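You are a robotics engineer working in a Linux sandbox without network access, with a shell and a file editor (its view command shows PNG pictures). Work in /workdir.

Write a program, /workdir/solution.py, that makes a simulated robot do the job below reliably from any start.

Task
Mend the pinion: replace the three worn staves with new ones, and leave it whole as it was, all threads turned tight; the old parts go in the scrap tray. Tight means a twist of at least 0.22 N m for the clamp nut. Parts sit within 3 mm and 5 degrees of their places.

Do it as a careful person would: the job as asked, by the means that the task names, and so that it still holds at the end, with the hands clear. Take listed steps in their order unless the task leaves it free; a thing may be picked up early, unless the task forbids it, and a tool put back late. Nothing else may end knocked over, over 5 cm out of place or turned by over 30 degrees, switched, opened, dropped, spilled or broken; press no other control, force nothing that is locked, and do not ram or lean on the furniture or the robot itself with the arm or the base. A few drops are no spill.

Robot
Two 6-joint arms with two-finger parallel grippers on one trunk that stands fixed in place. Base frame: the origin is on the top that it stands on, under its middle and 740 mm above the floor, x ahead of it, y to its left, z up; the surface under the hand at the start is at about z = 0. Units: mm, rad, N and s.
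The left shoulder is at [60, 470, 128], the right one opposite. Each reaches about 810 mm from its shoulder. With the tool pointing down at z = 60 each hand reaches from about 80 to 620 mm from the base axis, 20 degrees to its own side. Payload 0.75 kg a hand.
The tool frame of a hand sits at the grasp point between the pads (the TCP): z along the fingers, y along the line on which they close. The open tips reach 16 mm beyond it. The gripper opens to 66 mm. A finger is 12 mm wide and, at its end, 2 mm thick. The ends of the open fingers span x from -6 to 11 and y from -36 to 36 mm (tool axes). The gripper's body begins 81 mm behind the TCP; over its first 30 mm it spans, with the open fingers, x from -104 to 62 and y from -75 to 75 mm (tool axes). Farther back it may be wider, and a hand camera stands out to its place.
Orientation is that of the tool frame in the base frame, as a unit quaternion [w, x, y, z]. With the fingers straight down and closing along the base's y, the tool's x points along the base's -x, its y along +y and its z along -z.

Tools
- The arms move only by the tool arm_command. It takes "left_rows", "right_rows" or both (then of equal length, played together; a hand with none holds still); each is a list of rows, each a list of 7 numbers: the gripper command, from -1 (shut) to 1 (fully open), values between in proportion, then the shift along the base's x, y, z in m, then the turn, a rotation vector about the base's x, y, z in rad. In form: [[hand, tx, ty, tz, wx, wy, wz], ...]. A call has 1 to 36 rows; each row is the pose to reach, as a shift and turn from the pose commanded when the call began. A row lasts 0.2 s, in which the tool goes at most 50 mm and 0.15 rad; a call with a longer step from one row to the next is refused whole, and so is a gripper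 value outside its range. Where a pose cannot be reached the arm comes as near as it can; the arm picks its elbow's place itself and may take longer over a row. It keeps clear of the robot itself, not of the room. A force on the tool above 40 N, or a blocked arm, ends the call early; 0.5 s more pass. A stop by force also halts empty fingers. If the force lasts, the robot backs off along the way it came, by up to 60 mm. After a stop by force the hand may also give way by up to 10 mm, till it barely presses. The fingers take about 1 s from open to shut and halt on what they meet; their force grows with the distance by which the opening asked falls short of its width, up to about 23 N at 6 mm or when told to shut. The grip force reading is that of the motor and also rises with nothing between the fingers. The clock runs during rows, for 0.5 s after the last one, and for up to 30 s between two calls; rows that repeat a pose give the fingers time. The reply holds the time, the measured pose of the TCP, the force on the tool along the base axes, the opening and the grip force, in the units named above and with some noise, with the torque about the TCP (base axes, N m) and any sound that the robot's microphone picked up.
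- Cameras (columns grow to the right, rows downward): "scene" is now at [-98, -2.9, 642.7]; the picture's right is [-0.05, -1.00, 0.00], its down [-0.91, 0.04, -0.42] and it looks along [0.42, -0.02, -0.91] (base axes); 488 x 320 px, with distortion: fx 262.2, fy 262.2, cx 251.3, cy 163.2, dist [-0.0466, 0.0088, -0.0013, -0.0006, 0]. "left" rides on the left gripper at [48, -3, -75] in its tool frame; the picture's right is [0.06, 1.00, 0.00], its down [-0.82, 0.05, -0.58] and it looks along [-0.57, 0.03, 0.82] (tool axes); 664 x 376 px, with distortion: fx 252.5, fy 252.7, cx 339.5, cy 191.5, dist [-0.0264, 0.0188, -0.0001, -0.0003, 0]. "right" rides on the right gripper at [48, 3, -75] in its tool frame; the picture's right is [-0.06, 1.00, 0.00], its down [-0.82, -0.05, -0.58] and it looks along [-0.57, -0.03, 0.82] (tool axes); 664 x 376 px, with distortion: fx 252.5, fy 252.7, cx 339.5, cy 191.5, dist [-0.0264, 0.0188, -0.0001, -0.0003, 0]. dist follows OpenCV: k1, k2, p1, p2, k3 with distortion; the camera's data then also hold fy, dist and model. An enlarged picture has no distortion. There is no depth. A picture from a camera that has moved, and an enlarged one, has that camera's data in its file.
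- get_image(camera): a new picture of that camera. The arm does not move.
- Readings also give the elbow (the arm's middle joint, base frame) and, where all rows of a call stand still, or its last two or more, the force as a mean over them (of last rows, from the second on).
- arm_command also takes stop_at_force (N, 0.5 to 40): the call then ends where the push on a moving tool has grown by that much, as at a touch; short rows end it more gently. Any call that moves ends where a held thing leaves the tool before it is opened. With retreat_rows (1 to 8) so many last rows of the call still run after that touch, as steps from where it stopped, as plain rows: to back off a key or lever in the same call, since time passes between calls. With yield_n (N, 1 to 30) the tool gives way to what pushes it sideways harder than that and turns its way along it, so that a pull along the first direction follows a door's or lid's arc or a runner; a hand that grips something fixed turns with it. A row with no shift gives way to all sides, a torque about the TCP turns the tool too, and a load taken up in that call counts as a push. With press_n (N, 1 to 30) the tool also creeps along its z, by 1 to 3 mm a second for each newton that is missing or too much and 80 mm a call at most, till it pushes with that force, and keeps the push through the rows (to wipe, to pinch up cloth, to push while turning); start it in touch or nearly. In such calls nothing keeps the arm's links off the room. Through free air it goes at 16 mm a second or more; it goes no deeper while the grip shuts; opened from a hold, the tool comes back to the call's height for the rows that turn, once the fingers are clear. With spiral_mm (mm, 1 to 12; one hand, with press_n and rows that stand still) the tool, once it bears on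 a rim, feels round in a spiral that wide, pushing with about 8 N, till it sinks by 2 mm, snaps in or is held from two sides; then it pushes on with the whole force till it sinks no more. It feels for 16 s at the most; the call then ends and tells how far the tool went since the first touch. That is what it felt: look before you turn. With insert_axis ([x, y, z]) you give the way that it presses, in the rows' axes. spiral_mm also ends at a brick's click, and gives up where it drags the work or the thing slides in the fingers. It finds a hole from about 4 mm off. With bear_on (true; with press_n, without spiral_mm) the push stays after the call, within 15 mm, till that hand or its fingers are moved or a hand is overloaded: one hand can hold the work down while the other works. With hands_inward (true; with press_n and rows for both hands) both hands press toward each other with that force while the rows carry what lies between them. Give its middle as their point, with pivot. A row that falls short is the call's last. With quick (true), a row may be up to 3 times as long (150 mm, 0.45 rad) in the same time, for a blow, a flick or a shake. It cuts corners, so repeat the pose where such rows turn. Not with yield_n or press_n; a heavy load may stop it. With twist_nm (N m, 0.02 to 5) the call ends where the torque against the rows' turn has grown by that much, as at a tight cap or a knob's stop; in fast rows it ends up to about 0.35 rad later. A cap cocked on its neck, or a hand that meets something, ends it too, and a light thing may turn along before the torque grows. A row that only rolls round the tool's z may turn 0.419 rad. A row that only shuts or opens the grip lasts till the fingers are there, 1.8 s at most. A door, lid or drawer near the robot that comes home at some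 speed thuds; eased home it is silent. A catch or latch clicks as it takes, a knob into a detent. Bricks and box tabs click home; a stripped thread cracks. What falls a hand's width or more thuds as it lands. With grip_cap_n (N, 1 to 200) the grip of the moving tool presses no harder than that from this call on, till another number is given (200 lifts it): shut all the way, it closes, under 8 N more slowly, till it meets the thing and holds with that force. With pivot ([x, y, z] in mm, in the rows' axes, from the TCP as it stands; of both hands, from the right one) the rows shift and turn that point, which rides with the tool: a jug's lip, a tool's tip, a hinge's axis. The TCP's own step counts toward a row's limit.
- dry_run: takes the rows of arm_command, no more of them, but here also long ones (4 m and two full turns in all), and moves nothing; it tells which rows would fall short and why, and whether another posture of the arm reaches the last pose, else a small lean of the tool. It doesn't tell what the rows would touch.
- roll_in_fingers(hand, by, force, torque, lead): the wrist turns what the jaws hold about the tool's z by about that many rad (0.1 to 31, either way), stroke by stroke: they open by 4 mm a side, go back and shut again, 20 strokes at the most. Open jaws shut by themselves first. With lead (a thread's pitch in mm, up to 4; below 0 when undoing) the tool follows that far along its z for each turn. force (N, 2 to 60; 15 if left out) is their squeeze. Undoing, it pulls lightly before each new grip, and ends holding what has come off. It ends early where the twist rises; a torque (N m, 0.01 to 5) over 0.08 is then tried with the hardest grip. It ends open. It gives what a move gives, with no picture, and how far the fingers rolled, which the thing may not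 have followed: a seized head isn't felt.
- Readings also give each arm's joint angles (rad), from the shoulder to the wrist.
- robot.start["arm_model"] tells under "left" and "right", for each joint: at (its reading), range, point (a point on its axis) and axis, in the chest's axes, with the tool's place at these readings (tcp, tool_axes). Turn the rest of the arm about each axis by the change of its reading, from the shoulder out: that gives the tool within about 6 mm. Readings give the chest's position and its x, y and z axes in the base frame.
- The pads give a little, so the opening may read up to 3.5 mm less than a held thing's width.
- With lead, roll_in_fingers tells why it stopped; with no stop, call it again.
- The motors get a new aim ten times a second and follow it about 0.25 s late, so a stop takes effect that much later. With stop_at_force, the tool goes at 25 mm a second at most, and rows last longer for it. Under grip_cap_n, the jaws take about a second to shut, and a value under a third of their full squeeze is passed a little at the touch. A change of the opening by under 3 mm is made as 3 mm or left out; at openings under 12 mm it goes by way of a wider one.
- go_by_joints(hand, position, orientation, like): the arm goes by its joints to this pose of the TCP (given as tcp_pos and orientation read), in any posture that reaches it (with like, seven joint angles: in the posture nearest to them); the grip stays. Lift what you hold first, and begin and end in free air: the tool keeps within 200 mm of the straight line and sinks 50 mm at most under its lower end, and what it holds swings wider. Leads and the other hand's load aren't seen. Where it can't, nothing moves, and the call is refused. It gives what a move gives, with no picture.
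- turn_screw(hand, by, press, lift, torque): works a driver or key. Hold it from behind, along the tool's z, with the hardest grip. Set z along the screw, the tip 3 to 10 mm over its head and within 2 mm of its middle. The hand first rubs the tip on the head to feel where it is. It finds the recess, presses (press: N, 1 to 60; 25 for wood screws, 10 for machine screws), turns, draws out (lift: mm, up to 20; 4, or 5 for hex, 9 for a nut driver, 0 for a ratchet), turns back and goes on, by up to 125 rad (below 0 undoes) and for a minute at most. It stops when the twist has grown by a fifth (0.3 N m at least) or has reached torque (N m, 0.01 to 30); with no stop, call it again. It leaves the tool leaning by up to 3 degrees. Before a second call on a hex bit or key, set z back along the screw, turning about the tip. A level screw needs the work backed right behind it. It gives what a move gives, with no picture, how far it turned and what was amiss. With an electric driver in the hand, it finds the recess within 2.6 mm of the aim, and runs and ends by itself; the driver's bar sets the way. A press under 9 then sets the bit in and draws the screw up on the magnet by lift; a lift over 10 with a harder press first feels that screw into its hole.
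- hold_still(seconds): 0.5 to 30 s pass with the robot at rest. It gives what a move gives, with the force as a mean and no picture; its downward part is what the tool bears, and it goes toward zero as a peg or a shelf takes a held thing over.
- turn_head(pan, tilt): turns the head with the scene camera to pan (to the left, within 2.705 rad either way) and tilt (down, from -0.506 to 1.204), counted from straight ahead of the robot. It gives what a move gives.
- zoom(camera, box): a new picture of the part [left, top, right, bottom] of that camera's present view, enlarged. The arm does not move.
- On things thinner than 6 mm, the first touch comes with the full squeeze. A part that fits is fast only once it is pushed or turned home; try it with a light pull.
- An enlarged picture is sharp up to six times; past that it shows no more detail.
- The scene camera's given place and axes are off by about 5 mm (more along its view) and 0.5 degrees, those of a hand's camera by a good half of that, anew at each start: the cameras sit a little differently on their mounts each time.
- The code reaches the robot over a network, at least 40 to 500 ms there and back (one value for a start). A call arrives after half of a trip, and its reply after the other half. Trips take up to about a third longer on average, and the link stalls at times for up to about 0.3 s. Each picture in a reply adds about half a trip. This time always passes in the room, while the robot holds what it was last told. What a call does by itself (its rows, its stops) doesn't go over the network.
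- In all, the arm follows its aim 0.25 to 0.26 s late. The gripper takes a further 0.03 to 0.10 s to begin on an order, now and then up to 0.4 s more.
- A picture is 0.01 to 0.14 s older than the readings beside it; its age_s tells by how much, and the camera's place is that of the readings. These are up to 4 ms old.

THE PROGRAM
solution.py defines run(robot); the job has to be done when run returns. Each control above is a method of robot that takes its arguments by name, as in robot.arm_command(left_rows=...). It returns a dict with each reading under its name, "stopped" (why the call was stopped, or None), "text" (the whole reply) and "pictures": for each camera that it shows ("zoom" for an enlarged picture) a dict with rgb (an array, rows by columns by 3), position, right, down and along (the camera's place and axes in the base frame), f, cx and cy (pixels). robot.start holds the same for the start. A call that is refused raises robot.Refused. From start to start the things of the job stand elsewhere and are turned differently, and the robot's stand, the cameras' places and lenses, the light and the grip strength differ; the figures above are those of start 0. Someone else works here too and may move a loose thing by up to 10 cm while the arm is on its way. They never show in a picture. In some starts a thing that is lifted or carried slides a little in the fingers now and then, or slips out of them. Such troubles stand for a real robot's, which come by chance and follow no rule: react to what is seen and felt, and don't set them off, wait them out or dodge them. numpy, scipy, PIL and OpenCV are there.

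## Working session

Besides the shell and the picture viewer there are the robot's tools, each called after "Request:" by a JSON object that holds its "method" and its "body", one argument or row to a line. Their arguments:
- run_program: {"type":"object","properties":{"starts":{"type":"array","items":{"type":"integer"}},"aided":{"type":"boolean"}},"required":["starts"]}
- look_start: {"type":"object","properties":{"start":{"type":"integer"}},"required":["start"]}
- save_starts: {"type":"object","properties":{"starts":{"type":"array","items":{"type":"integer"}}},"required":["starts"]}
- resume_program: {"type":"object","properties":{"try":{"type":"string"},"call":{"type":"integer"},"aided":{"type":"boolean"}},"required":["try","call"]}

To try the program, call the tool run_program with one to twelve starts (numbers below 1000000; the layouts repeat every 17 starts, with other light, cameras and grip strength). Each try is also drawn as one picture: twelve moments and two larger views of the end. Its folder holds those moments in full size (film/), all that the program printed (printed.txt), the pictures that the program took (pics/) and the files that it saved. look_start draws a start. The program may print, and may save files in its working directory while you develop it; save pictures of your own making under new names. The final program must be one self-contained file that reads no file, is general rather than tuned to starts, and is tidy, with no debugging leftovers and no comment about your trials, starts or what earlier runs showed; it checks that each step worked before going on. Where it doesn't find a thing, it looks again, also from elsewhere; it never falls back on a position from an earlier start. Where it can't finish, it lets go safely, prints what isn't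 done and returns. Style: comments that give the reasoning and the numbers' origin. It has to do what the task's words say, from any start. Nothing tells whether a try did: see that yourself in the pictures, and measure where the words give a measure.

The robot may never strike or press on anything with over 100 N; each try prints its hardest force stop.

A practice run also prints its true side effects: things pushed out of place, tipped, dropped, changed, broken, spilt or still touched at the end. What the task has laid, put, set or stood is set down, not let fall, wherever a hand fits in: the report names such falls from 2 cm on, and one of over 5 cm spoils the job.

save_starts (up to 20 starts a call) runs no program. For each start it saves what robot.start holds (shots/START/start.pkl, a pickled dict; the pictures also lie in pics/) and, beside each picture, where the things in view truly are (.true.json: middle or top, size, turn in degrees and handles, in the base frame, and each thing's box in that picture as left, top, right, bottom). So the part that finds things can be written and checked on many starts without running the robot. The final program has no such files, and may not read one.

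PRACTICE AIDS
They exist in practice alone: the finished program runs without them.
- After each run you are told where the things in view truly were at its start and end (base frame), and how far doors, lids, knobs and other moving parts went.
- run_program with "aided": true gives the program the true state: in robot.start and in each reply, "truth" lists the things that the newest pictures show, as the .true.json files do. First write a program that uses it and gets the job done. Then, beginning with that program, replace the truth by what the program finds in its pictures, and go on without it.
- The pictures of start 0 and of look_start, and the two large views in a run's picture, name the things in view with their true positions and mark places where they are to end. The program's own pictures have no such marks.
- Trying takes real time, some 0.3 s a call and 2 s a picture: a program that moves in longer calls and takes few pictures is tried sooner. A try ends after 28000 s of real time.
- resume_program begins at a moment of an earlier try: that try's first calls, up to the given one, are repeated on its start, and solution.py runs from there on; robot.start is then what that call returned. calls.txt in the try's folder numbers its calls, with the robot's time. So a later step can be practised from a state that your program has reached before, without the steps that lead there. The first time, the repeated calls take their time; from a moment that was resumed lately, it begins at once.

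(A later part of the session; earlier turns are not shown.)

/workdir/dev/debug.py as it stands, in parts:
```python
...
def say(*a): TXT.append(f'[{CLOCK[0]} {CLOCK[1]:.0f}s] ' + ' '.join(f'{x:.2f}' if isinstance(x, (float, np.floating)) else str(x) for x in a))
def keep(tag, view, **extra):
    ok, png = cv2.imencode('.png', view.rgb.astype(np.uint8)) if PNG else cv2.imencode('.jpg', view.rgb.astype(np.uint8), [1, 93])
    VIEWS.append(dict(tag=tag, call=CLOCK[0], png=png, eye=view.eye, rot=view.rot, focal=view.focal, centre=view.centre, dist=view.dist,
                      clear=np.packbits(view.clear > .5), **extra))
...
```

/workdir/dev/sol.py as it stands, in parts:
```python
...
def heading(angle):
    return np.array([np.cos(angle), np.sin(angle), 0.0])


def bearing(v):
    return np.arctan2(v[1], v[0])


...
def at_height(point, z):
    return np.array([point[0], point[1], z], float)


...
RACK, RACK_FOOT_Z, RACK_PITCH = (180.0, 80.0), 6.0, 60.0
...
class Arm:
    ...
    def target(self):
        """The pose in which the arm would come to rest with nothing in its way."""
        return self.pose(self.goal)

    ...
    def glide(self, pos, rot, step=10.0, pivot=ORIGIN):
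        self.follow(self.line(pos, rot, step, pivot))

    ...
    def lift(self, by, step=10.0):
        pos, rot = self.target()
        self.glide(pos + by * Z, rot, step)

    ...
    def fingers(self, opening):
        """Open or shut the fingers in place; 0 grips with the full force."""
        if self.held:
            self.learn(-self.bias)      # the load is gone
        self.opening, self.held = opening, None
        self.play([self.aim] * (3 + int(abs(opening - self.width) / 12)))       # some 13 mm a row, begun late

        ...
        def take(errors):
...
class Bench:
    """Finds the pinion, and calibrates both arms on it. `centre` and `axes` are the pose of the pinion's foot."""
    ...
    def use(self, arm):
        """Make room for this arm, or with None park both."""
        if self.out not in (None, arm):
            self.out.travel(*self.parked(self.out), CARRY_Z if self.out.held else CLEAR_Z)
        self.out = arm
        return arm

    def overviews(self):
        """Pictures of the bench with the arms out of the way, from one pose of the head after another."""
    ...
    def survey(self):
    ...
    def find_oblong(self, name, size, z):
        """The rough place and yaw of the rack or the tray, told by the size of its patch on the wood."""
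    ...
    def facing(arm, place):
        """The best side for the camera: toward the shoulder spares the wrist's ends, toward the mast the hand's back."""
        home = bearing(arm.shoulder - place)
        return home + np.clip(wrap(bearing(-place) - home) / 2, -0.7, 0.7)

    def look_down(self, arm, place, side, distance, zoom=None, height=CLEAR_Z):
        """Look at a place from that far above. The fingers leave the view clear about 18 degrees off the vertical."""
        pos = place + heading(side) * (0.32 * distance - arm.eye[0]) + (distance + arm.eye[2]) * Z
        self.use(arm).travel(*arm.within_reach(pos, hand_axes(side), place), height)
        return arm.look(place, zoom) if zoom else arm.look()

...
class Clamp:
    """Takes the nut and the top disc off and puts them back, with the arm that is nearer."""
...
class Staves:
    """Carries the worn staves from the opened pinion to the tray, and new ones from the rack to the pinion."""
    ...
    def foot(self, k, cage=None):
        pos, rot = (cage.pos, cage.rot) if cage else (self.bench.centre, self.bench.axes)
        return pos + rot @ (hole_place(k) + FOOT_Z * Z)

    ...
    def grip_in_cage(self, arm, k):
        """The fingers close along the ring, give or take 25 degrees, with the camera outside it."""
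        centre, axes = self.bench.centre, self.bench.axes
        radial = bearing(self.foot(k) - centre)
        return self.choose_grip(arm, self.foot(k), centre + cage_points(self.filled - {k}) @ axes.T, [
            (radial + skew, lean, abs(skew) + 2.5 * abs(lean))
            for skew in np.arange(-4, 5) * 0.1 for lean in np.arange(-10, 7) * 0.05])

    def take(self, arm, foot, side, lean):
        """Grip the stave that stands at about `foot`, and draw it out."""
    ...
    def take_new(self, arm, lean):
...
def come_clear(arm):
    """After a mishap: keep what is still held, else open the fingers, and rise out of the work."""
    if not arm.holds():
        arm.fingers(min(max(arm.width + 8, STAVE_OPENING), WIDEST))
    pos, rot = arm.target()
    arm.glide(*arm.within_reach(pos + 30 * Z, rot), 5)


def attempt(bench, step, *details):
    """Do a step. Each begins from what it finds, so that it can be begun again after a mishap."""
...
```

```bash
cd /workdir; cat dev/src/60_staves.py dev/src/70_job.py; cat dev/debug.py dev/y1.py dev/y5.py dev/build.py dev/vw.py dev/ed.py
```

```text
# ---------------------------------------------------------------------------------------------------------------
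# The staves

STAVE_HOLD = 79.0                       # the pads' height above its lower tip; any lower and they meet its neighbours
STAVE_WIDTH, STAVE_OPENING = 18.4, 26.0             # the opening as read with a stave, and that to get round one
HOVER = 25.0                            # a stave is lined up this far above its seat
STANDING = [3, 3, 2, 0.01, 0.01, 0.001]             # the doubt about a stave that stands in a hole


def stave_grip(foot, side, lean):
    return with_point_at(foot + STAVE_HOLD * Z, hand_axes(side, lean), PADS)


class Staves:
    """Carries the worn staves from the opened pinion to the tray, and new ones from the rack to the pinion."""

    def __init__(self, bench):
        self.bench = bench
        self.filled = set(range(8))
        self.tray = self.rack = None
        self.scrapped, self.slots = 0, [-1, 0, 1]

    def foot(self, k, cage=None):
        pos, rot = (cage.pos, cage.rot) if cage else (self.bench.centre, self.bench.axes)
        return pos + rot @ (hole_place(k) + FOOT_Z * Z)

    def see_cage(self, view):
        fit = Fit(view, cage_shape(self.filled), self.bench.centre, self.bench.axes, [3, 3, 3, 0.01, 0.01, 0.02], 4)
        if fit.share < SEEN:
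            raise Mishap('the opened pinion does not look as it should')
        return fit

    def find_worn(self):
        """The three greyest staves, by red over blue on their tops, which no shadow changes."""
        centre = self.bench.centre
        arm = self.bench.nearest(centre)
        for side in self.bench.facing(arm, centre) + np.array([0, 1.0, -1.0]):
            view = self.bench.look_down(arm, centre + DISC_Z * Z, side, 190, 1.5)
            cage, warmth = self.see_cage(view), []
            for k in range(8):
                colours = view.colours(arc_edge(self.foot(k, cage) + (STAVE_L - TENON_L) * Z, 8, ANY, 24)[:, 0])
                warmth.append(np.median(np.log(colours[:, 0] / colours[:, 2])) if len(colours) > 8 else np.nan)
            if np.isfinite(warmth).all() and np.argmax(np.diff(np.sort(warmth))) == 2:
                return sorted(int(k) for k in np.argsort(warmth)[:3])
        raise Trouble('three worn staves could not be told from the others')

    def choose_grip(self, arm, foot, points, choices):
        """Of (side, lean, cost) the best for gripping a stave there: with room for the hand, in reach and cheap."""
        points = np.vstack([points, post_points(self.bench.standing(arm))])
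        room = Room(HAND + finger_bodies(STAVE_OPENING) + finger_bodies(2 * STAVE_R), points)
        best = (-np.inf, None)
        for side, lean, cost in sorted(choices, key=lambda choice: choice[2]):
            pos, rot = stave_grip(foot, side, lean)
            worth = min(room.at(pos, rot), 2.5) - cost if 2.5 - cost > best[0] else -np.inf
            if worth > max(best[0], -0.5 - cost) and arm.reaches(pos, rot):
                joints = arm.solve(pos + (HOVER + 10) * Z, rot, spare=0.1)
                if joints is not None:      # with its elbow bent under 0.8 rad the arm sets the hand less surely
                    best = max(best, (worth - 6 * max(0.0, 0.8 - joints[2]), (side, lean)))
        if best[1] is None:
            raise Mishap(f'the {arm.side} hand finds no room at a stave')
        return best[1]

    def grip_in_cage(self, arm, k):
        """The fingers close along the ring, give or take 25 degrees, with the camera outside it."""
        centre, axes = self.bench.centre, self.bench.axes
        radial = bearing(self.foot(k) - centre)
        return self.choose_grip(arm, self.foot(k), centre + cage_points(self.filled - {k}) @ axes.T, [
            (radial + skew, lean, abs(skew) + 2.5 * abs(lean))
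            for skew in np.arange(-4, 5) * 0.1 for lean in np.arange(-10, 7) * 0.05])

    def take(self, arm, foot, side, lean):
        """Grip the stave that stands at about `foot`, and draw it out."""
        arm.opening = STAVE_OPENING
        self.bench.use(arm).travel(*stave_grip(foot + 35 * Z, side, lean), CLEAR_Z)
        fit = locate(arm.look(foot + 70 * Z, 2), stave_shape, foot, LEVEL, STANDING, 8)
        if fit.share < SEEN:
            raise Mishap('the stave was not seen')
        foot = fit.pos + (fit.rot[:, 2] - Z) * STAVE_HOLD
        arm.place(*stave_grip(foot + 32 * Z, side, lean), point=PADS)
        arm.lower(*stave_grip(foot, side, lean))
        arm.seize(fit.pos, fit.rot, STAVE_WIDTH)
        arm.lift(HOVER, 3)

    @staticmethod
    def see_held(arm, view):
        """Find how the stave lies in the hand, and mask it in the view."""
        arm.see_held(view, stave_shape)
        view.hide(stave_corners(*arm.in_base(*arm.held)), 3)

    # Out

    @staticmethod
    def laying(arm, middle, side):
        """The poses that lay the held stave down along `side`: with its tip on the floor the hand sinks in an arc
        about that, and the stave swivels between the pads until its middle is 15 mm from lying."""
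        foot, axes = arm.held
        length, lean = np.linalg.norm(foot - PADS), np.arctan2(-axes[0, 2], -axes[2, 2])
        tip = middle - heading(side) * 46 + 3 * Z
        return [with_point_at(tip + length * (np.cos(tilt) * Z + np.sin(tilt) * heading(side)), hand_axes(side, hand), PADS)
                for tilt, hand in np.linspace((0.4, lean + 0.4), (1.22, 0.15), 5)]

    def scrap(self, k):
        bench = self.bench
        self.tray = self.tray or bench.find_oblong('tray', TRAY, 28)
        (place, yaw), arm = self.tray, bench.nearest(self.tray[0])
        if not arm.held:
            self.take(arm, self.foot(k), *self.grip_in_cage(arm, k))
            self.filled.discard(k)
        side = bench.facing(arm, place)     # from this far, all four sides of the tray show beyond the fingers
        view = bench.look_down(arm, place + TRAY_RIM_Z * Z - 45 * heading(side), side, 380, height=CARRY_Z)
        self.see_held(arm, view)
        fit = locate(view, tray_shape, place, turn(yaw * Z), [4, 4, 2, 0.01, 0.01, 0.1], 15, np.radians([-5, 0, 5]))
        if fit.share < 0.75:            # two of its four sides can be met by chance
            self.tray = None
            raise Mishap('the tray is not where it was')
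        self.tray = place, yaw = fit.pos, yaw_of(fit.rot)
        room = Room(HAND, post_points(bench.standing(arm) + [(bench.centre, 85.0, 0.0, 170.0)]))
        # The wrist leans toward the robot rather than toward whatever stands behind the tray.
        for quarter in sorted(range(4), key=lambda i: np.cos(yaw + i * np.pi / 2) + 0.6 * (i % 2)):
            side, lane = yaw + quarter * np.pi / 2, (-1, 1, 0)[self.scrapped % 3] * (45 if quarter % 2 else 31)
            poses = self.laying(arm, place + heading(yaw + (1 - quarter % 2) * np.pi / 2) * lane + TRAY_FLOOR_Z * Z, side)
            if all(arm.reaches(*pose) and room.at(*pose) > 10 for pose in poses):
                break
        else:
            raise Trouble('the hand finds no room over the tray')
        pos, rot = poses[0]
        arm.travel(pos + 45 * Z, rot, 200)
        for pose in poses:
            arm.glide(*pose, 5)
        arm.fingers(32)
        arm.lift(50)
        self.scrapped += 1

    # In

    def take_new(self, arm, lean):
        bench, (place, yaw) = self.bench, self.rack
        feet = [place + heading(yaw) * RACK_PITCH * slot + RACK_FOOT_Z * Z for slot in self.slots]
        view = bench.look_down(arm, feet[0] + 50 * Z, bench.facing(arm, place), 220, 1.5)
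        fit = locate(view, stave_shape, feet[0], LEVEL, STANDING, 25)
        if fit.share < SEEN:
            self.rack = None
            raise Mishap('the rack is not where it was')
        posts = [post for foot in feet[1:] for post in stave_posts(foot + fit.pos - feet[0])]
        side, _ = self.choose_grip(arm, fit.pos, post_points(posts + [(bench.centre, 80.0, 0.0, 165.0)]), [
            (bench.facing(arm, fit.pos) + skew, lean, 0.5 * abs(skew)) for skew in np.arange(-12, 13) * 0.25])
        self.take(arm, fit.pos, side, lean)
        self.slots.pop(0)

    def renew(self, k):
        bench = self.bench
        self.rack = self.rack or bench.find_oblong('rack', RACK, 10)
        arm = bench.nearest(self.rack[0])
        side, lean = self.grip_in_cage(arm, k)
        if not arm.held:
            self.take_new(arm, lean)
        rot = hand_axes(side, lean)
        arm.travel(*arm.holding_at(self.foot(k) + (HOVER + 8) * Z, rot), CARRY_Z)       # 8 in case it has slid
        view = arm.look(self.foot(k) + 60 * Z, 1.7)
        self.see_held(arm, view)
        foot = self.foot(k, self.see_cage(view))
        arm.place(*arm.holding_at(foot + (TENON_L + 7) * Z, rot), 0.7, arm.held[0], 6)
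        for height in (3, -4):
            arm.glide(*arm.holding_at(foot + height * Z, rot), 2.5)
            if arm.lag()[2] > 3.5 - min(height, 0):
                arm.jiggle()
            if arm.lag()[2] > 4.5 - min(height, 0):
                raise Mishap('the new stave does not go into its hole')
        arm.ease()
        arm.fingers(STAVE_OPENING)
        arm.lift(35, 5)
        self.filled.add(k)
        fit = locate(arm.look(foot + 70 * Z, 2), stave_shape, foot, LEVEL, [3, 3, 4, 0.05, 0.05, 0.001], 6)
        if fit.share < SEEN or np.linalg.norm(fit.pos - foot) > 4.5:
            raise Trouble('a new stave does not stand in its hole')


# ---------------------------------------------------------------------------------------------------------------
# The job

def come_clear(arm):
    """After a mishap: keep what is still held, else open the fingers, and rise out of the work."""
    if not arm.holds():
        arm.fingers(min(max(arm.width + 8, STAVE_OPENING), WIDEST))
    pos, rot = arm.target()
    arm.glide(*arm.within_reach(pos + 30 * Z, rot), 5)


def attempt(bench, step, *details):
    """Do a step. Each begins from what it finds, so that it can be begun again after a mishap."""
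    for left in reversed(range(4)):
        try:
            return step(*details)
        except (Mishap, bench.robot.Refused):
            if not left:
                raise
            if bench.out:
                come_clear(bench.out)


def mend(bench):
    """Does the job, and before each step yields what is undone if that step fails."""
    yield 'nothing is done'
    bench.survey()
    clamp, staves = Clamp(bench), Staves(bench)
    yield 'the nut is not off'
    attempt(bench, clamp.nut_off)
    yield 'the top disc is not off'
    attempt(bench, clamp.disc_off)
    yield 'the worn staves are not all in the tray'
    worn = attempt(bench, staves.find_worn)
    for k in worn:
        attempt(bench, staves.scrap, k)
    yield 'the new staves are not all in'
    for k in worn:
        attempt(bench, staves.renew, k)
    yield 'the top disc is not back'
    attempt(bench, clamp.disc_on)
    yield 'the nut is not back on'
    attempt(bench, clamp.nut_on)
    yield 'the nut is not tight'
    attempt(bench, clamp.tighten)


def run(robot):
    bench, undone = Bench(robot), None
    try:
        for undone in mend(bench):
            pass
        bench.use(None)
        print('The pinion is mended.')
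    except (Trouble, robot.Refused) as trouble:
        print(f'Not finished: {undone}, nor what comes after it ({trouble}).')


# ---- development only ----
import pickle, traceback, base64
np.set_printoptions(linewidth=220, suppress=True, precision=2)
PNG = True; TXT = []; VIEWS = []; CLOCK = [0, 0]
def say(*a): TXT.append(f'[{CLOCK[0]} {CLOCK[1]:.0f}s] ' + ' '.join(f'{x:.2f}' if isinstance(x, (float, np.floating)) else str(x) for x in a))
def keep(tag, view, **extra):
    ok, png = cv2.imencode('.png', view.rgb.astype(np.uint8)) if PNG else cv2.imencode('.jpg', view.rgb.astype(np.uint8), [1, 93])
    VIEWS.append(dict(tag=tag, call=CLOCK[0], png=png, eye=view.eye, rot=view.rot, focal=view.focal, centre=view.centre, dist=view.dist,
                      clear=np.packbits(view.clear > .5), **extra))
def dump():
    pickle.dump(VIEWS, open('views.pkl', 'wb')); open('say.txt', 'w').write('\n'.join(TXT) + '\n')
class Spy:
    def __init__(s, robot): s._r = robot; s.start = robot.start; s.Refused = robot.Refused; s.truth = robot.start.get('truth')
    def __getattr__(s, name):
        if name.startswith('_'): raise AttributeError(name)
        def call(**k):
            r = getattr(s._r, name)(**k); CLOCK[0] += 1; CLOCK[1] = r.get('clock', CLOCK[1])
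            if 'truth' in r: s.truth = r['truth']
            if r.get('stopped'): say('STOPPED', name, r['stopped'])
            odd = [l for l in r['text'].split('\n') if not any(l.startswith(p) for p in ('clock', 'left_', 'right_', 'chest', 'head', 'left joints', 'right joints', 'taken')) and 'it has an f' not in l]
            if odd: say('TEXT', name, odd)
            return r
        return call
def truth(robot, name): return [t for t in robot.truth if t['name'] == name]
def tell(tag, a):
    p, R = a.target()
    say(tag, a.side[0], 'pos', a.pos, 'defl', a.pos - p, np.degrees(rotvec(a.rot @ R.T)), 'w', a.width, 'f', np.array(a.reply[a.side + '_force']), 't', a.torque, 'j7', a.joints[5])
def scene_zoom(robot, point, zoom=5, tag='scene'):
    v = View(robot.get_image(camera='scene')['pictures']['scene']) if not hasattr(scene_zoom, 'v') else scene_zoom.v
    scene_zoom.v = v
    z = View(robot.zoom(camera='scene', box=v.box(point, zoom))['pictures']['zoom']); keep(tag, z); return z
def state_save(name, obj):
    class P(pickle.Pickler):
        def persistent_id(s, o): return 'robot' if isinstance(o, Spy) else ('cls:' + o.__name__ if isinstance(o, type) and globals().get(o.__name__) is o and o.__module__ == View.__module__ else None)
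        def reducer_override(s, o):
            if type(o).__module__ == View.__module__ and not isinstance(o, (type, Spy)) and hasattr(o, '__dict__') and not callable(o):
                return (object.__new__, (type(o),), o.__dict__)
            return NotImplemented
    P(open(f'state_{name}_{CLOCK[0]}.pkl', 'wb')).dump(obj); say('CHECKPOINT', name)
def state_load(robot, path):
    class U(pickle.Unpickler):
        def persistent_load(s, i): return robot if i == 'robot' else globals()[i[4:]]
    import io, zlib
    return U(io.BytesIO(zlib.decompress(base64.b64decode(STATE)))).load()

import sys as _sys, time as _time
def _caller(d=2):
    f = _sys._getframe(d)
    while f.f_code.co_name.startswith(('<', '_')) and f.f_back: f = f.f_back
    return f.f_code.co_name + '<' + f.f_back.f_code.co_name
def _report(view, shape, fit, pos, rot, who):
    say('FIT', who, fit.pos, 'moved', fit.pos - pos, np.degrees(rotvec(fit.rot @ rot.T)), f'share {fit.share:.2f} n {fit.count}')
    if VIEWS and VIEWS[-1].get('id') == id(view.rgb) and VIEWS[-1]['call'] == CLOCK[0] and np.allclose(VIEWS[-1]['eye'], view.eye):
        VIEWS[-1]['pts'] = np.vstack([VIEWS[-1]['pts'], posed(view, shape, fit.pos, fit.rot)[:, 0]])
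    else: keep(who.split('<')[0], view, pts=posed(view, shape, fit.pos, fit.rot)[:, 0], id=id(view.rgb), prior=(pos, rot), fit=(fit.pos, fit.rot))
_locate = locate; _inside = [0]
def locate(view, shape, pos, rot, *a, **k):
    _inside[0] += 1
    try: fit = _locate(view, shape, pos, rot, *a, **k)
    finally: _inside[0] -= 1
    _report(view, shape, fit, pos, rot, _caller()); return fit
_fit = Fit.__init__
def _init(self, view, shape, pos, rot, *a, **k):
    _fit(self, view, shape, pos, rot, *a, **k)
    if not _inside[0]: _report(view, shape, self, pos, rot, _caller())
Fit.__init__ = _init
def _trace(cls, name, after):
    f = getattr(cls, name)
    def _g(self, *a, **k):
        c0 = CLOCK[0]; r = f(self, *a, **k); after(self, a, k, r, CLOCK[0] - c0, _caller()); return r
    setattr(cls, name, _g)
def _arm(name):
    def _after(a, args, k, r, n, who):
        if who.split('<')[0] in ('lift', 'lower', 'place', 'touch', 'twist', 'travel', 'ease'): return
        say(f'  {a.side[0]}.{name}', *[x for x in args[:1] if np.ndim(x) == 0], f'({n})', who.split('<')[0], 'pos', a.pos.round(1), 'lag', a.lag().round(1), 'w', a.width, f'tz {a.torque[2]:.2f}', '' if r is None else r)
    _trace(Arm, name, _after)
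for _n in ('place', 'lift', 'lower', 'glide', 'roll', 'twist', 'touch', 'fingers', 'jiggle', 'travel', 'ease', 'creep'): _arm(_n)
_trace(Arm, 'calibrate', lambda a, args, k, r, n, who: say('CAL', a.side, r, np.degrees(a.zeros), a.shift, a.eye))
_trace(Staves, 'choose_grip', lambda s, args, k, r, n, who: say('GRIP', args[0].side, args[1], np.degrees(r)))
_trace(Staves, 'find_worn', lambda s, args, k, r, n, who: say('WORN', r))
_trace(Bench, 'free_spot', lambda s, args, k, r, n, who: say('SPOT', r))
_trace(Bench, 'find_oblong', lambda s, args, k, r, n, who: say('OBLONG', args[0], r[0], np.degrees(r[1])))

_mishap = Trouble.__init__
def _tinit(self, *a): Exception.__init__(self, *a); say('!!', type(self).__name__, *a, _caller())
Trouble.__init__ = _tinit
_attempt = attempt
def attempt(bench, step, *d):
    say('==', step.__name__, *d, f'real {_time.time() - _T0:.0f}')
    OBJ[type(step.__self__).__name__] = step.__self__
    if CHECK and not (bench.out and bench.out.held): state_save(step.__name__ + ''.join(map(str, d)), (bench, OBJ.get('Clamp'), OBJ.get('Staves')))
    return _attempt(bench, step, *d)
_T0 = _time.time(); OBJ = {}; CHECK = True
_trace(Arm, 'see_held', lambda a, args, k, r, n, who: say('HELD', a.held[0], np.degrees(rotvec(upright(-a.held[1][:, 2])))))
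#_trace(Arm, 'seize', lambda a, args, k, r, n, who: say('SEIZED', a.held[0], np.degrees(rotvec(upright(-a.held[1][:, 2])))))

_over = Bench.overviews
def _overviews(self):
    for v in _over(self):
        keep('overview', v); yield v
Bench.overviews = _overviews
def main(robot):
    _run(robot)
def main(robot):
    b = Bench(robot); b.survey(); b.use(None)
    L, R = b.arms
    R.opening = 26
    P = np.array([300., -90, 260])
    R.travel(P, hand_axes(np.pi), 260)
    z = unit([0, -1, 0.05]); x = unit(np.cross(np.cross(z, Z), z)); rot = np.array([x, np.cross(z, x), z]).T
    L.jump(np.array([300., 130, 290]), rot)
    for s in (180, 225, 270, 135, 90):
        R.swing((P, hand_axes(np.radians(s))))
        v = L.look(R.pos - 50 * R.rot[:, 2], 1.8)
        keep(f'g{s}', v.placed(*R.in_hand(v.eye, v.rot)), width=R.width)
"""build.py [experiment.py [state.pkl]] -> solution.py"""
import sys, glob, base64, zlib
src = ''.join(open(f).read() for f in sorted(glob.glob('/workdir/dev/src/*.py')))
open('/workdir/dev/sol.py', 'w').write(src)
if len(sys.argv) > 1:
    src += open('/workdir/dev/debug.py').read()
    if len(sys.argv) > 2:
        src += f'\nSTATE = {base64.b64encode(zlib.compress(open(sys.argv[2], "rb").read()))!r}\nCLOCK[0] = {int(sys.argv[2][:-4].split("_")[-1])}\n'
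    else: src += '\nSTATE = None\n'
    src += open(sys.argv[1]).read()
    src += '''
_run = run
def run(robot):
    try: main(Spy(robot))
    except Exception: say(traceback.format_exc()); print(traceback.format_exc()[-200:])
    finally: dump()
'''
compile(src, 'solution.py', 'exec')
open('/workdir/solution.py', 'w').write(src)
import sys, glob, pickle
sys.path.insert(0, '/workdir/dev')
from sol import *
np.set_printoptions(linewidth=200, suppress=True, precision=2)
def last(k=-1): return sorted(glob.glob('/workdir/runs/*'))[k]
def views(run=None):
    out = []
    for d in pickle.load(open((run or last()) + '/views.pkl', 'rb')):
        rgb = cv2.imdecode(d['png'], 1)
        v = View(dict(rgb=rgb, position=d['eye'], right=d['rot'][:, 0], down=d['rot'][:, 1], along=d['rot'][:, 2], f=d['focal'][0], fy=d['focal'][1], cx=d['centre'][0], cy=d['centre'][1], dist=d['dist']))
        v.clear = np.unpackbits(d['clear'])[:rgb.shape[0] * rgb.shape[1]].reshape(rgb.shape[:2]).astype(np.float32)
        v.tag = d['tag']; v.d = d; out.append(v)
    return out
def show(v, pts=None, scale=1, gamma=.8, mask=True, col=(0, 255, 0), label=True):
    im = (255 * (v.rgb / 255) ** gamma).astype(np.uint8)
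    if mask:
        e = cv2.morphologyEx((v.clear > .5).astype(np.uint8), cv2.MORPH_GRADIENT, np.ones((2, 2))) > 0; im[e] = (0, 160, 255)
    im = cv2.resize(im, None, fx=scale, fy=scale, interpolation=cv2.INTER_CUBIC if scale > 1 else cv2.INTER_AREA)
    if pts is not None:
        if pts.ndim == 3: pts = pts[:, 0]
        for u in v.pixels(pts):
            if np.all(np.abs(u) < 5000): cv2.circle(im, tuple(int(((x + .5) * scale - .5) * 16) for x in u), 12, col, -1, cv2.LINE_AA, 4)
    if label and hasattr(v, 'tag'): cv2.putText(im, f"{v.tag} {v.d['call']}", (4, 14), 0, .5, (255, 255, 255), 1, cv2.LINE_AA)
    return im
def sheet(ims, cols=2, out='/workdir/pics/m.png'):
    H = max(i.shape[0] for i in ims); W = max(i.shape[1] for i in ims); rows = -(-len(ims) // cols)
    M = np.zeros((rows * H, min(cols, len(ims)) * W, 3), np.uint8)
    for k, i in enumerate(ims): M[k // cols * H:k // cols * H + i.shape[0], k % cols * W:k % cols * W + i.shape[1]] = i
    cv2.imwrite(out, M[..., ::-1])
def load_state(path):
    import sol
    class U(pickle.Unpickler):
        def persistent_load(s, i): return None if i == 'robot' else getattr(sol, i[4:])
    return U(open(path, 'rb')).load()
if __name__ == '__main__':
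    # vw.py run cols scale tagprefix...
    run = last() if sys.argv[1] == '-' else sys.argv[1]
    V = [v for v in views(run) if len(sys.argv) < 5 or any(v.tag.startswith(t) or str(v.d['call']) == t for t in sys.argv[4:])]
    sheet([show(v, v.d.get('pts'), float(sys.argv[3])) for v in V], int(sys.argv[2])); print([(v.tag, v.d['call']) for v in V])
def sub(f, a, b):
    p = f if f.startswith('dev/') else 'dev/src/' + f
    s = open('/workdir/' + p).read(); assert s.count(a) == 1, (f, s.count(a), a); open('/workdir/' + p, 'w').write(s.replace(a, b))
def cut(f, a, b, new):
    p = '/workdir/dev/src/' + f; s = open(p).read(); i = s.index(a); j = s.index(b, i) if b else len(s); open(p, 'w').write(s[:i] + new + s[j:])
```

```bash
cd /workdir; cat > dev/y6.py <<'EOF'
def staves_truth(robot):
    return [t for t in robot.truth if 'stave' in t['name']]
def main(robot):
    global HOVER
    b = Bench(robot); b.survey()
    clamp, st = Clamp(b), Staves(b)
    attempt(b, clamp.nut_off); attempt(b, clamp.disc_off)
    worn = attempt(b, st.find_worn)
    rng = np.random.default_rng(int(abs(robot.start['left_tcp_pos'][0] * robot.start['right_tcp_pos'][1]) * 100))
    L, R = b.arms
    place, yaw = b.find_oblong('rack', RACK, 10)
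    st.rack = place, yaw
    def drop(arm, where):
        h = rng.choice([15, 25, 40, 80, 150])
        arm.lift(h - 12, 6)
        side = rng.choice([0, 0, 6, 20]) if h > 20 else 0
        if side:
            p, r = arm.target(); arm.glide(p + side * heading(bearing(arm.shoulder - p)), r, 6)
        arm.fingers(22); arm.fingers(26); arm.lift(40 if h < 100 else 5)
        robot.hold_still(seconds=2)
        v = b.look_down(arm, where + 50 * Z, b.facing(arm, where), 250); keep('drop', v, truth=robot.truth, h=h, side=side)
        v = next(b.overviews()); VIEWS[-1]['truth'] = robot.truth
        say('DROP', arm.side, where, h, side)
        for t in staves_truth(robot): say('   ', {k: x for k, x in t.items() if k != 'box'})
    for k in rng.permutation(worn):
        try:
            g = st.grip_in_cage(R, k); HOVER = 12
            st.take(R, st.foot(k), *g); HOVER = 25
            st.filled.discard(k)
            drop(R, st.foot(k))
        except Trouble:
            HOVER = 25; come_clear(R)
    for k in worn:
        try:
            _, lean = st.grip_in_cage(L, k); HOVER = 12
            st.take_new(L, lean); HOVER = 25
            drop(L, at_height(L.pos, 0))
        except Trouble:
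            HOVER = 25; come_clear(L); st.rack = place, yaw; st.slots.pop(0)
    b.use(None)
EOF
python3 dev/build.py dev/y6.py
```

```text
(no output)
```

Request:
{"method": "run_program", "body": {
  "starts": [0,1,2,4,9,14,16,7],
  "aided": true
}}

```text
start 0: the program ran to its end; ended at 619 s after 247 calls; force stops 0; side effects: lp worn2 is still touched; picture: runs/029_start0/film.png
truly, at the start (base frame, mm): pale stave middle [298.0, 333.0, 54.0], turned -94.0 degrees; pale stave middle [230.0, 75.0, 76.0], turned -90.0 degrees; pale stave middle [294.0, 273.0, 54.0], turned -94.0 degrees; pale stave middle [160.0, 75.0, 76.0], turned -90.0 degrees; pale stave middle [290.0, 213.0, 54.0], turned -94.0 degrees; pale stave middle [160.0, 5.0, 76.0], turned -90.0 degrees; top disc middle [195.0, 40.0, 133.0], turned -90.0 degrees; clamp nut middle [195.0, 40.0, 165.0], turned -90.0 degrees; worn stave middle [145.0, 40.0, 76.0], turned -90.0 degrees; scrap top [234.0, -188.0, 4.0], turned -118.0 degrees; stave rack middle [294.0, 273.0, 8.0], turned -94.0 degrees; lantern leaflet middle [459.0, -210.0, 133.0], turned -90.0 degrees; scrap tray middle [234.0, -188.0, 18.0], turned -118.0 degrees
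truly, at the end (base frame, mm): pale stave middle [195.0, -10.0, 76.0], turned -90.0 degrees; pale stave middle [298.0, 333.0, 54.0], turned -109.0 degrees; pale stave middle [245.0, 40.0, 76.0], turned -90.0 degrees; pale stave middle [230.0, 75.0, 76.0], turned -90.0 degrees; pale stave middle [340.0, 272.0, 19.0], turned -94.0 degrees; pale stave middle [160.0, 75.0, 76.0], turned -90.0 degrees; pale stave middle [275.0, 227.0, 64.0], turned -82.0 degrees; pale stave middle [160.0, 5.0, 76.0], turned -90.0 degrees; top disc middle [126.0, 252.0, 19.0], turned -92.0 degrees; clamp nut middle [386.0, 114.0, 13.0], turned -105.0 degrees; worn stave middle [230.0, 4.0, 76.0], turned -91.0 degrees; worn stave middle [195.0, 90.0, 76.0], turned -100.0 degrees; worn stave middle [290.0, -406.0, 285.0], turned -73.0 degrees; scrap top [234.0, -188.0, 4.0], turned -118.0 degrees; stave rack middle [293.0, 274.0, 8.0], turned -95.0 degrees; lantern leaflet middle [459.0, -210.0, 133.0], turned -90.0 degrees

start 1: the program ran to its end; ended at 635 s after 267 calls; force stops 0; side effects: lp worn0 was dropped, not set down; picture: runs/029_start1/film.png
truly, at the start (base frame, mm): pale stave middle [245.0, -60.0, 76.0], turned -90.0 degrees; pale stave middle [402.0, 280.0, 54.0], turned -108.0 degrees; pale stave middle [280.0, 25.0, 76.0], turned -90.0 degrees; pale stave middle [384.0, 223.0, 54.0], turned -108.0 degrees; pale stave middle [210.0, 25.0, 76.0], turned -90.0 degrees; pale stave middle [365.0, 166.0, 54.0], turned -108.0 degrees; pale stave middle [210.0, -45.0, 76.0], turned -90.0 degrees; top disc middle [245.0, -10.0, 133.0], turned -90.0 degrees; clamp nut middle [245.0, -10.0, 165.0], turned -90.0 degrees; worn stave middle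 [280.0, -45.0, 76.0], turned -90.0 degrees; worn stave middle [245.0, 40.0, 76.0], turned -90.0 degrees; worn stave middle [195.0, -10.0, 76.0], turned -90.0 degrees; scrap top [218.0, -265.0, 4.0], turned -106.0 degrees; scrap tray middle [218.0, -265.0, 18.0], turned -106.0 degrees; stave rack middle [384.0, 223.0, 8.0], turned -108.0 degrees; lantern leaflet middle [510.0, -273.0, 133.0], turned -101.0 degrees
truly, at the end (base frame, mm): pale stave middle [245.0, -60.0, 76.0], turned -90.0 degrees; pale stave middle [401.0, 281.0, 54.0], turned -77.0 degrees; pale stave middle [295.0, -10.0, 76.0], turned -90.0 degrees; pale stave middle [280.0, 25.0, 76.0], turned -90.0 degrees; pale stave middle [383.0, 223.0, 54.0], turned -122.0 degrees; pale stave middle [210.0, 25.0, 76.0], turned -90.0 degrees; pale stave middle [365.0, 166.0, 54.0], turned -116.0 degrees; pale stave middle [210.0, -45.0, 76.0], turned -90.0 degrees; top disc middle [69.0, -165.0, 19.0], turned -74.0 degrees; clamp nut middle [359.0, -146.0, 13.0], turned 103.0 degrees; worn stave middle [271.0, -65.0, 86.0], turned -90.0 degrees; worn stave middle [247.0, 111.0, 15.0], turned 28.0 degrees; worn stave middle [189.0, -30.0, 86.0], turned -90.0 degrees; scrap top [218.0, -265.0, 4.0], turned -106.0 degrees; lantern leaflet middle [510.0, -273.0, 133.0], turned -101.0 degrees; scrap tray middle [218.0, -265.0, 18.0], turned -106.0 degrees

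start 2: the program ran to its end; ended at 658 s after 261 calls; force stops 0; side effects: none; picture: runs/029_start2/film.png
truly, at the start (base frame, mm): pale stave middle [121.0, 337.0, 54.0], turned -83.0 degrees; pale stave middle [128.0, 277.0, 54.0], turned -83.0 degrees; pale stave middle [110.0, 75.0, 76.0], turned -90.0 degrees; pale stave middle [135.0, 217.0, 54.0], turned -83.0 degrees; pale stave middle [110.0, 5.0, 76.0], turned -90.0 degrees; top disc middle [145.0, 40.0, 133.0], turned -90.0 degrees; clamp nut middle [145.0, 40.0, 165.0], turned -90.0 degrees; worn stave middle [95.0, 40.0, 76.0], turned -90.0 degrees; scrap top [152.0, -180.0, 4.0], turned -126.0 degrees; stave rack middle [128.0, 277.0, 8.0], turned -83.0 degrees; lantern leaflet middle [401.0, -137.0, 133.0], turned -96.0 degrees
truly, at the end (base frame, mm): pale stave middle [145.0, -10.0, 76.0], turned -90.0 degrees; pale stave middle [120.0, 338.0, 54.0], turned -83.0 degrees; pale stave middle [195.0, 40.0, 76.0], turned -90.0 degrees; pale stave middle [180.0, 75.0, 76.0], turned -90.0 degrees; pale stave middle [127.0, 279.0, 54.0], turned -64.0 degrees; pale stave middle [110.0, 75.0, 76.0], turned -90.0 degrees; pale stave middle [135.0, 220.0, 54.0], turned -74.0 degrees; pale stave middle [110.0, 5.0, 76.0], turned -90.0 degrees; top disc middle [312.0, 195.0, 19.0], turned -60.0 degrees; clamp nut middle [262.0, 376.0, 13.0], turned -74.0 degrees; worn stave middle [177.0, -14.0, 86.0], turned -90.0 degrees; worn stave middle [145.0, 90.0, 76.0], turned -104.0 degrees; worn stave middle [95.0, 40.0, 76.0], turned -87.0 degrees; scrap top [152.0, -180.0, 4.0], turned -126.0 degrees; lantern leaflet middle [401.0, -137.0, 133.0], turned -96.0 degrees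; stave rack middle [128.0, 279.0, 8.0], turned -83.0 degrees

start 4: the program ran to its end; ended at 636 s after 265 calls; force stops 0; side effects: none; picture: runs/029_start4/film.png
truly, at the start (base frame, mm): pale stave middle [245.0, -10.0, 76.0], turned -90.0 degrees; pale stave middle [375.0, 271.0, 54.0], turned -59.0 degrees; pale stave middle [280.0, 75.0, 76.0], turned -90.0 degrees; pale stave middle [407.0, 220.0, 54.0], turned -59.0 degrees; pale stave middle [210.0, 75.0, 76.0], turned -90.0 degrees; pale stave middle [438.0, 168.0, 54.0], turned -59.0 degrees; pale stave middle [210.0, 5.0, 76.0], turned -90.0 degrees; top disc middle [245.0, 40.0, 133.0], turned -90.0 degrees; clamp nut middle [245.0, 40.0, 165.0], turned -90.0 degrees; worn stave middle [280.0, 5.0, 76.0], turned -90.0 degrees; worn stave middle [245.0, 90.0, 76.0], turned -90.0 degrees; worn stave middle [195.0, 40.0, 76.0], turned -90.0 degrees; scrap top [289.0, -172.0, 4.0], turned -59.0 degrees; scrap tray middle [289.0, -172.0, 18.0], turned -59.0 degrees; stave rack middle [407.0, 220.0, 8.0], turned -59.0 degrees; lantern leaflet middle [536.0, -228.0, 133.0], turned -100.0 degrees
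truly, at the end (base frame, mm): pale stave middle [245.0, -10.0, 76.0], turned -90.0 degrees; pale stave middle [375.0, 271.0, 54.0], turned -59.0 degrees; pale stave middle [295.0, 40.0, 76.0], turned -90.0 degrees; pale stave middle [280.0, 75.0, 76.0], turned -90.0 degrees; pale stave middle [406.0, 220.0, 54.0], turned -35.0 degrees; pale stave middle [210.0, 75.0, 76.0], turned -90.0 degrees; pale stave middle [423.0, 180.0, 64.0], turned -52.0 degrees; pale stave middle [210.0, 5.0, 76.0], turned -90.0 degrees; top disc middle [82.0, 192.0, 19.0], turned -106.0 degrees; clamp nut middle [242.0, 282.0, 13.0], turned -97.0 degrees; worn stave middle [280.0, 5.0, 76.0], turned -90.0 degrees; worn stave middle [245.0, 90.0, 76.0], turned -84.0 degrees; worn stave middle [195.0, 40.0, 76.0], turned -95.0 degrees; scrap top [289.0, -172.0, 4.0], turned -59.0 degrees; lantern leaflet middle [536.0, -228.0, 133.0], turned -100.0 degrees; stave rack middle [406.0, 220.0, 8.0], turned -59.0 degrees

start 9: the program ran to its end; ended at 645 s after 267 calls; force stops 0; side effects: lp worn1 is still touched; lp worn0 was dropped, not set down; picture: runs/029_start9/film.png
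truly, at the start (base frame, mm): pale stave middle [295.0, -60.0, 76.0], turned -90.0 degrees; pale stave middle [228.0, 289.0, 54.0], turned -114.0 degrees; pale stave middle [330.0, 25.0, 76.0], turned -90.0 degrees; pale stave middle [204.0, 234.0, 54.0], turned -114.0 degrees; pale stave middle [260.0, 25.0, 76.0], turned -90.0 degrees; pale stave middle [179.0, 179.0, 54.0], turned -114.0 degrees; pale stave middle [260.0, -45.0, 76.0], turned -90.0 degrees; top disc middle [295.0, -10.0, 133.0], turned -90.0 degrees; clamp nut middle [295.0, -10.0, 165.0], turned -90.0 degrees; worn stave middle [330.0, -45.0, 76.0], turned -90.0 degrees; worn stave middle [295.0, 40.0, 76.0], turned -90.0 degrees; worn stave middle [245.0, -10.0, 76.0], turned -90.0 degrees; scrap top [257.0, -291.0, 4.0], turned -88.0 degrees; stave rack middle [204.0, 234.0, 8.0], turned -114.0 degrees; scrap tray middle [257.0, -291.0, 18.0], turned -88.0 degrees; lantern leaflet middle [582.0, -183.0, 133.0], turned -88.0 degrees
truly, at the end (base frame, mm): pale stave middle [295.0, -60.0, 76.0], turned -90.0 degrees; pale stave middle [228.0, 289.0, 54.0], turned -101.0 degrees; pale stave middle [345.0, -10.0, 76.0], turned -90.0 degrees; pale stave middle [330.0, 25.0, 76.0], turned -90.0 degrees; pale stave middle [466.0, 339.0, 10.0], turned -150.0 degrees; pale stave middle [260.0, 25.0, 76.0], turned -90.0 degrees; pale stave middle [172.0, 199.0, 64.0], turned -105.0 degrees; pale stave middle [260.0, -45.0, 76.0], turned -90.0 degrees; top disc middle [98.0, -158.0, 19.0], turned -79.0 degrees; clamp nut middle [403.0, -160.0, 13.0], turned -80.0 degrees; worn stave middle [421.0, -114.0, 10.0], turned 110.0 degrees; worn stave middle [287.0, -403.0, 285.0], turned 17.0 degrees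; worn stave middle [258.0, -3.0, 77.0], turned 16.0 degrees; scrap top [257.0, -291.0, 4.0], turned -88.0 degrees; scrap tray middle [257.0, -291.0, 18.0], turned -88.0 degrees; stave rack middle [203.0, 234.0, 8.0], turned -114.0 degrees

start 14: the program ran to its end; ended at 658 s after 239 calls; force stops 0; side effects: lp worn1 was dropped, not set down; lp worn2 was dropped, not set down; picture: runs/029_start14/film.png
truly, at the start (base frame, mm): pale stave middle [295.0, -10.0, 76.0], turned -90.0 degrees; pale stave middle [217.0, 276.0, 54.0], turned -98.0 degrees; pale stave middle [330.0, 75.0, 76.0], turned -90.0 degrees; pale stave middle [209.0, 216.0, 54.0], turned -98.0 degrees; pale stave middle [260.0, 75.0, 76.0], turned -90.0 degrees; pale stave middle [200.0, 157.0, 54.0], turned -98.0 degrees; pale stave middle [260.0, 5.0, 76.0], turned -90.0 degrees; top disc middle [295.0, 40.0, 133.0], turned -90.0 degrees; clamp nut middle [295.0, 40.0, 165.0], turned -90.0 degrees; worn stave middle [295.0, 90.0, 76.0], turned -90.0 degrees; worn stave middle [245.0, 40.0, 76.0], turned -90.0 degrees; scrap top [266.0, -213.0, 4.0], turned -80.0 degrees; stave rack middle [209.0, 216.0, 8.0], turned -98.0 degrees; scrap tray middle [266.0, -213.0, 18.0], turned -80.0 degrees
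truly, at the end (base frame, mm): pale stave middle [295.0, -10.0, 76.0], turned -90.0 degrees; pale stave middle [217.0, 276.0, 54.0], turned -98.0 degrees; pale stave middle [345.0, 40.0, 76.0], turned -90.0 degrees; pale stave middle [330.0, 75.0, 76.0], turned -90.0 degrees; pale stave middle [198.0, 235.0, 64.0], turned -78.0 degrees; pale stave middle [260.0, 75.0, 76.0], turned -90.0 degrees; pale stave middle [200.0, 157.0, 54.0], turned -103.0 degrees; pale stave middle [260.0, 5.0, 76.0], turned -90.0 degrees; top disc middle [419.0, 226.0, 19.0], turned -66.0 degrees; clamp nut middle [75.0, 145.0, 13.0], turned -135.0 degrees; worn stave middle [331.0, 5.0, 76.0], turned -83.0 degrees; worn stave middle [516.0, 40.0, 10.0], turned 119.0 degrees; worn stave middle [125.0, 88.0, 10.0], turned -19.0 degrees; scrap top [266.0, -213.0, 4.0], turned -80.0 degrees; scrap tray middle [266.0, -213.0, 18.0], turned -80.0 degrees; stave rack middle [208.0, 217.0, 8.0], turned -98.0 degrees

start 16: the program ran to its end; ended at 608 s after 246 calls; force stops 0; side effects: lp worn1 is still touched; picture: runs/029_start16/film.png
truly, at the start (base frame, mm): pale stave middle [295.0, -110.0, 76.0], turned -90.0 degrees; pale stave middle [181.0, 290.0, 54.0], turned -80.0 degrees; pale stave middle [330.0, -25.0, 76.0], turned -90.0 degrees; pale stave middle [191.0, 230.0, 54.0], turned -80.0 degrees; pale stave middle [260.0, -25.0, 76.0], turned -90.0 degrees; pale stave middle [202.0, 171.0, 54.0], turned -80.0 degrees; pale stave middle [260.0, -95.0, 76.0], turned -90.0 degrees; top disc middle [295.0, -60.0, 133.0], turned -90.0 degrees; clamp nut middle [295.0, -60.0, 165.0], turned -90.0 degrees; worn stave middle [330.0, -95.0, 76.0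], turned -90.0 degrees; worn stave middle [295.0, -10.0, 76.0], turned -90.0 degrees; worn stave middle [245.0, -60.0, 76.0], turned -90.0 degrees; scrap top [227.0, -260.0, 4.0], turned -126.0 degrees; scrap tray middle [227.0, -260.0, 18.0], turned -126.0 degrees; lantern leaflet middle [545.0, -263.0, 133.0], turned -86.0 degrees; stave rack middle [191.0, 230.0, 8.0], turned -80.0 degrees
truly, at the end (base frame, mm): pale stave middle [295.0, -110.0, 76.0], turned -90.0 degrees; pale stave middle [169.0, 306.0, 64.0], turned -94.0 degrees; pale stave middle [345.0, -60.0, 76.0], turned -90.0 degrees; pale stave middle [330.0, -25.0, 76.0], turned -90.0 degrees; pale stave middle [181.0, 251.0, 64.0], turned -81.0 degrees; pale stave middle [260.0, -25.0, 76.0], turned -90.0 degrees; pale stave middle [201.0, 172.0, 54.0], turned -71.0 degrees; pale stave middle [260.0, -95.0, 76.0], turned -90.0 degrees; top disc middle [73.0, -163.0, 19.0], turned -67.0 degrees; clamp nut middle [367.0, -369.0, 13.0], turned -104.0 degrees; worn stave middle [319.0, -110.0, 86.0], turned -88.0 degrees; worn stave middle [284.0, -401.0, 282.0], turned 17.0 degrees; worn stave middle [245.0, -60.0, 76.0], turned -104.0 degrees; scrap top [227.0, -260.0, 4.0], turned -126.0 degrees; scrap tray middle [227.0, -260.0, 18.0], turned -126.0 degrees; stave rack middle [191.0, 232.0, 8.0], turned -80.0 degrees

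start 7: the program ran to its end; ended at 610 s after 248 calls; force stops 0; side effects: lp stave1 on the floor; lp worn2 is still touched; lp worn0 was dropped, not set down; picture: runs/029_start7/film.png
truly, at the start (base frame, mm): pale stave middle [122.0, 299.0, 54.0], turned -55.0 degrees; pale stave middle [230.0, 75.0, 76.0], turned -90.0 degrees; pale stave middle [157.0, 250.0, 54.0], turned -55.0 degrees; pale stave middle [160.0, 75.0, 76.0], turned -90.0 degrees; pale stave middle [191.0, 201.0, 54.0], turned -55.0 degrees; pale stave middle [160.0, 5.0, 76.0], turned -90.0 degrees; top disc middle [195.0, 40.0, 133.0], turned -90.0 degrees; clamp nut middle [195.0, 40.0, 165.0], turned -90.0 degrees; worn stave middle [230.0, 5.0, 76.0], turned -90.0 degrees; worn stave middle [145.0, 40.0, 76.0], turned -90.0 degrees; scrap top [253.0, -251.0, 4.0], turned -74.0 degrees; stave rack middle [157.0, 250.0, 8.0], turned -55.0 degrees; scrap tray middle [253.0, -251.0, 18.0], turned -74.0 degrees; lantern leaflet middle [474.0, -215.0, 133.0], turned -94.0 degrees
truly, at the end (base frame, mm): pale stave middle [195.0, -10.0, 76.0], turned -89.0 degrees; pale stave middle [554.0, 709.0, -730.0], turned -6.0 degrees; pale stave middle [245.0, 40.0, 76.0], turned -90.0 degrees; pale stave middle [230.0, 75.0, 76.0], turned -90.0 degrees; pale stave middle [105.0, 173.0, 10.0], turned 23.0 degrees; pale stave middle [160.0, 75.0, 76.0], turned -90.0 degrees; pale stave middle [229.0, 169.0, 20.0], turned 174.0 degrees; pale stave middle [160.0, 5.0, 76.0], turned -90.0 degrees; top disc middle [364.0, 195.0, 19.0], turned -64.0 degrees; clamp nut middle [67.0, 172.0, 13.0], turned -138.0 degrees; worn stave middle [-140.0, -150.0, 10.0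], turned 5.0 degrees; worn stave middle [190.0, 69.0, 86.0], turned -90.0 degrees; worn stave middle [285.0, -409.0, 284.0], turned -73.0 degrees; scrap top [253.0, -251.0, 4.0], turned -74.0 degrees; scrap tray middle [253.0, -251.0, 18.0], turned -74.0 degrees; lantern leaflet middle [474.0, -215.0, 133.0], turned -94.0 degrees
```

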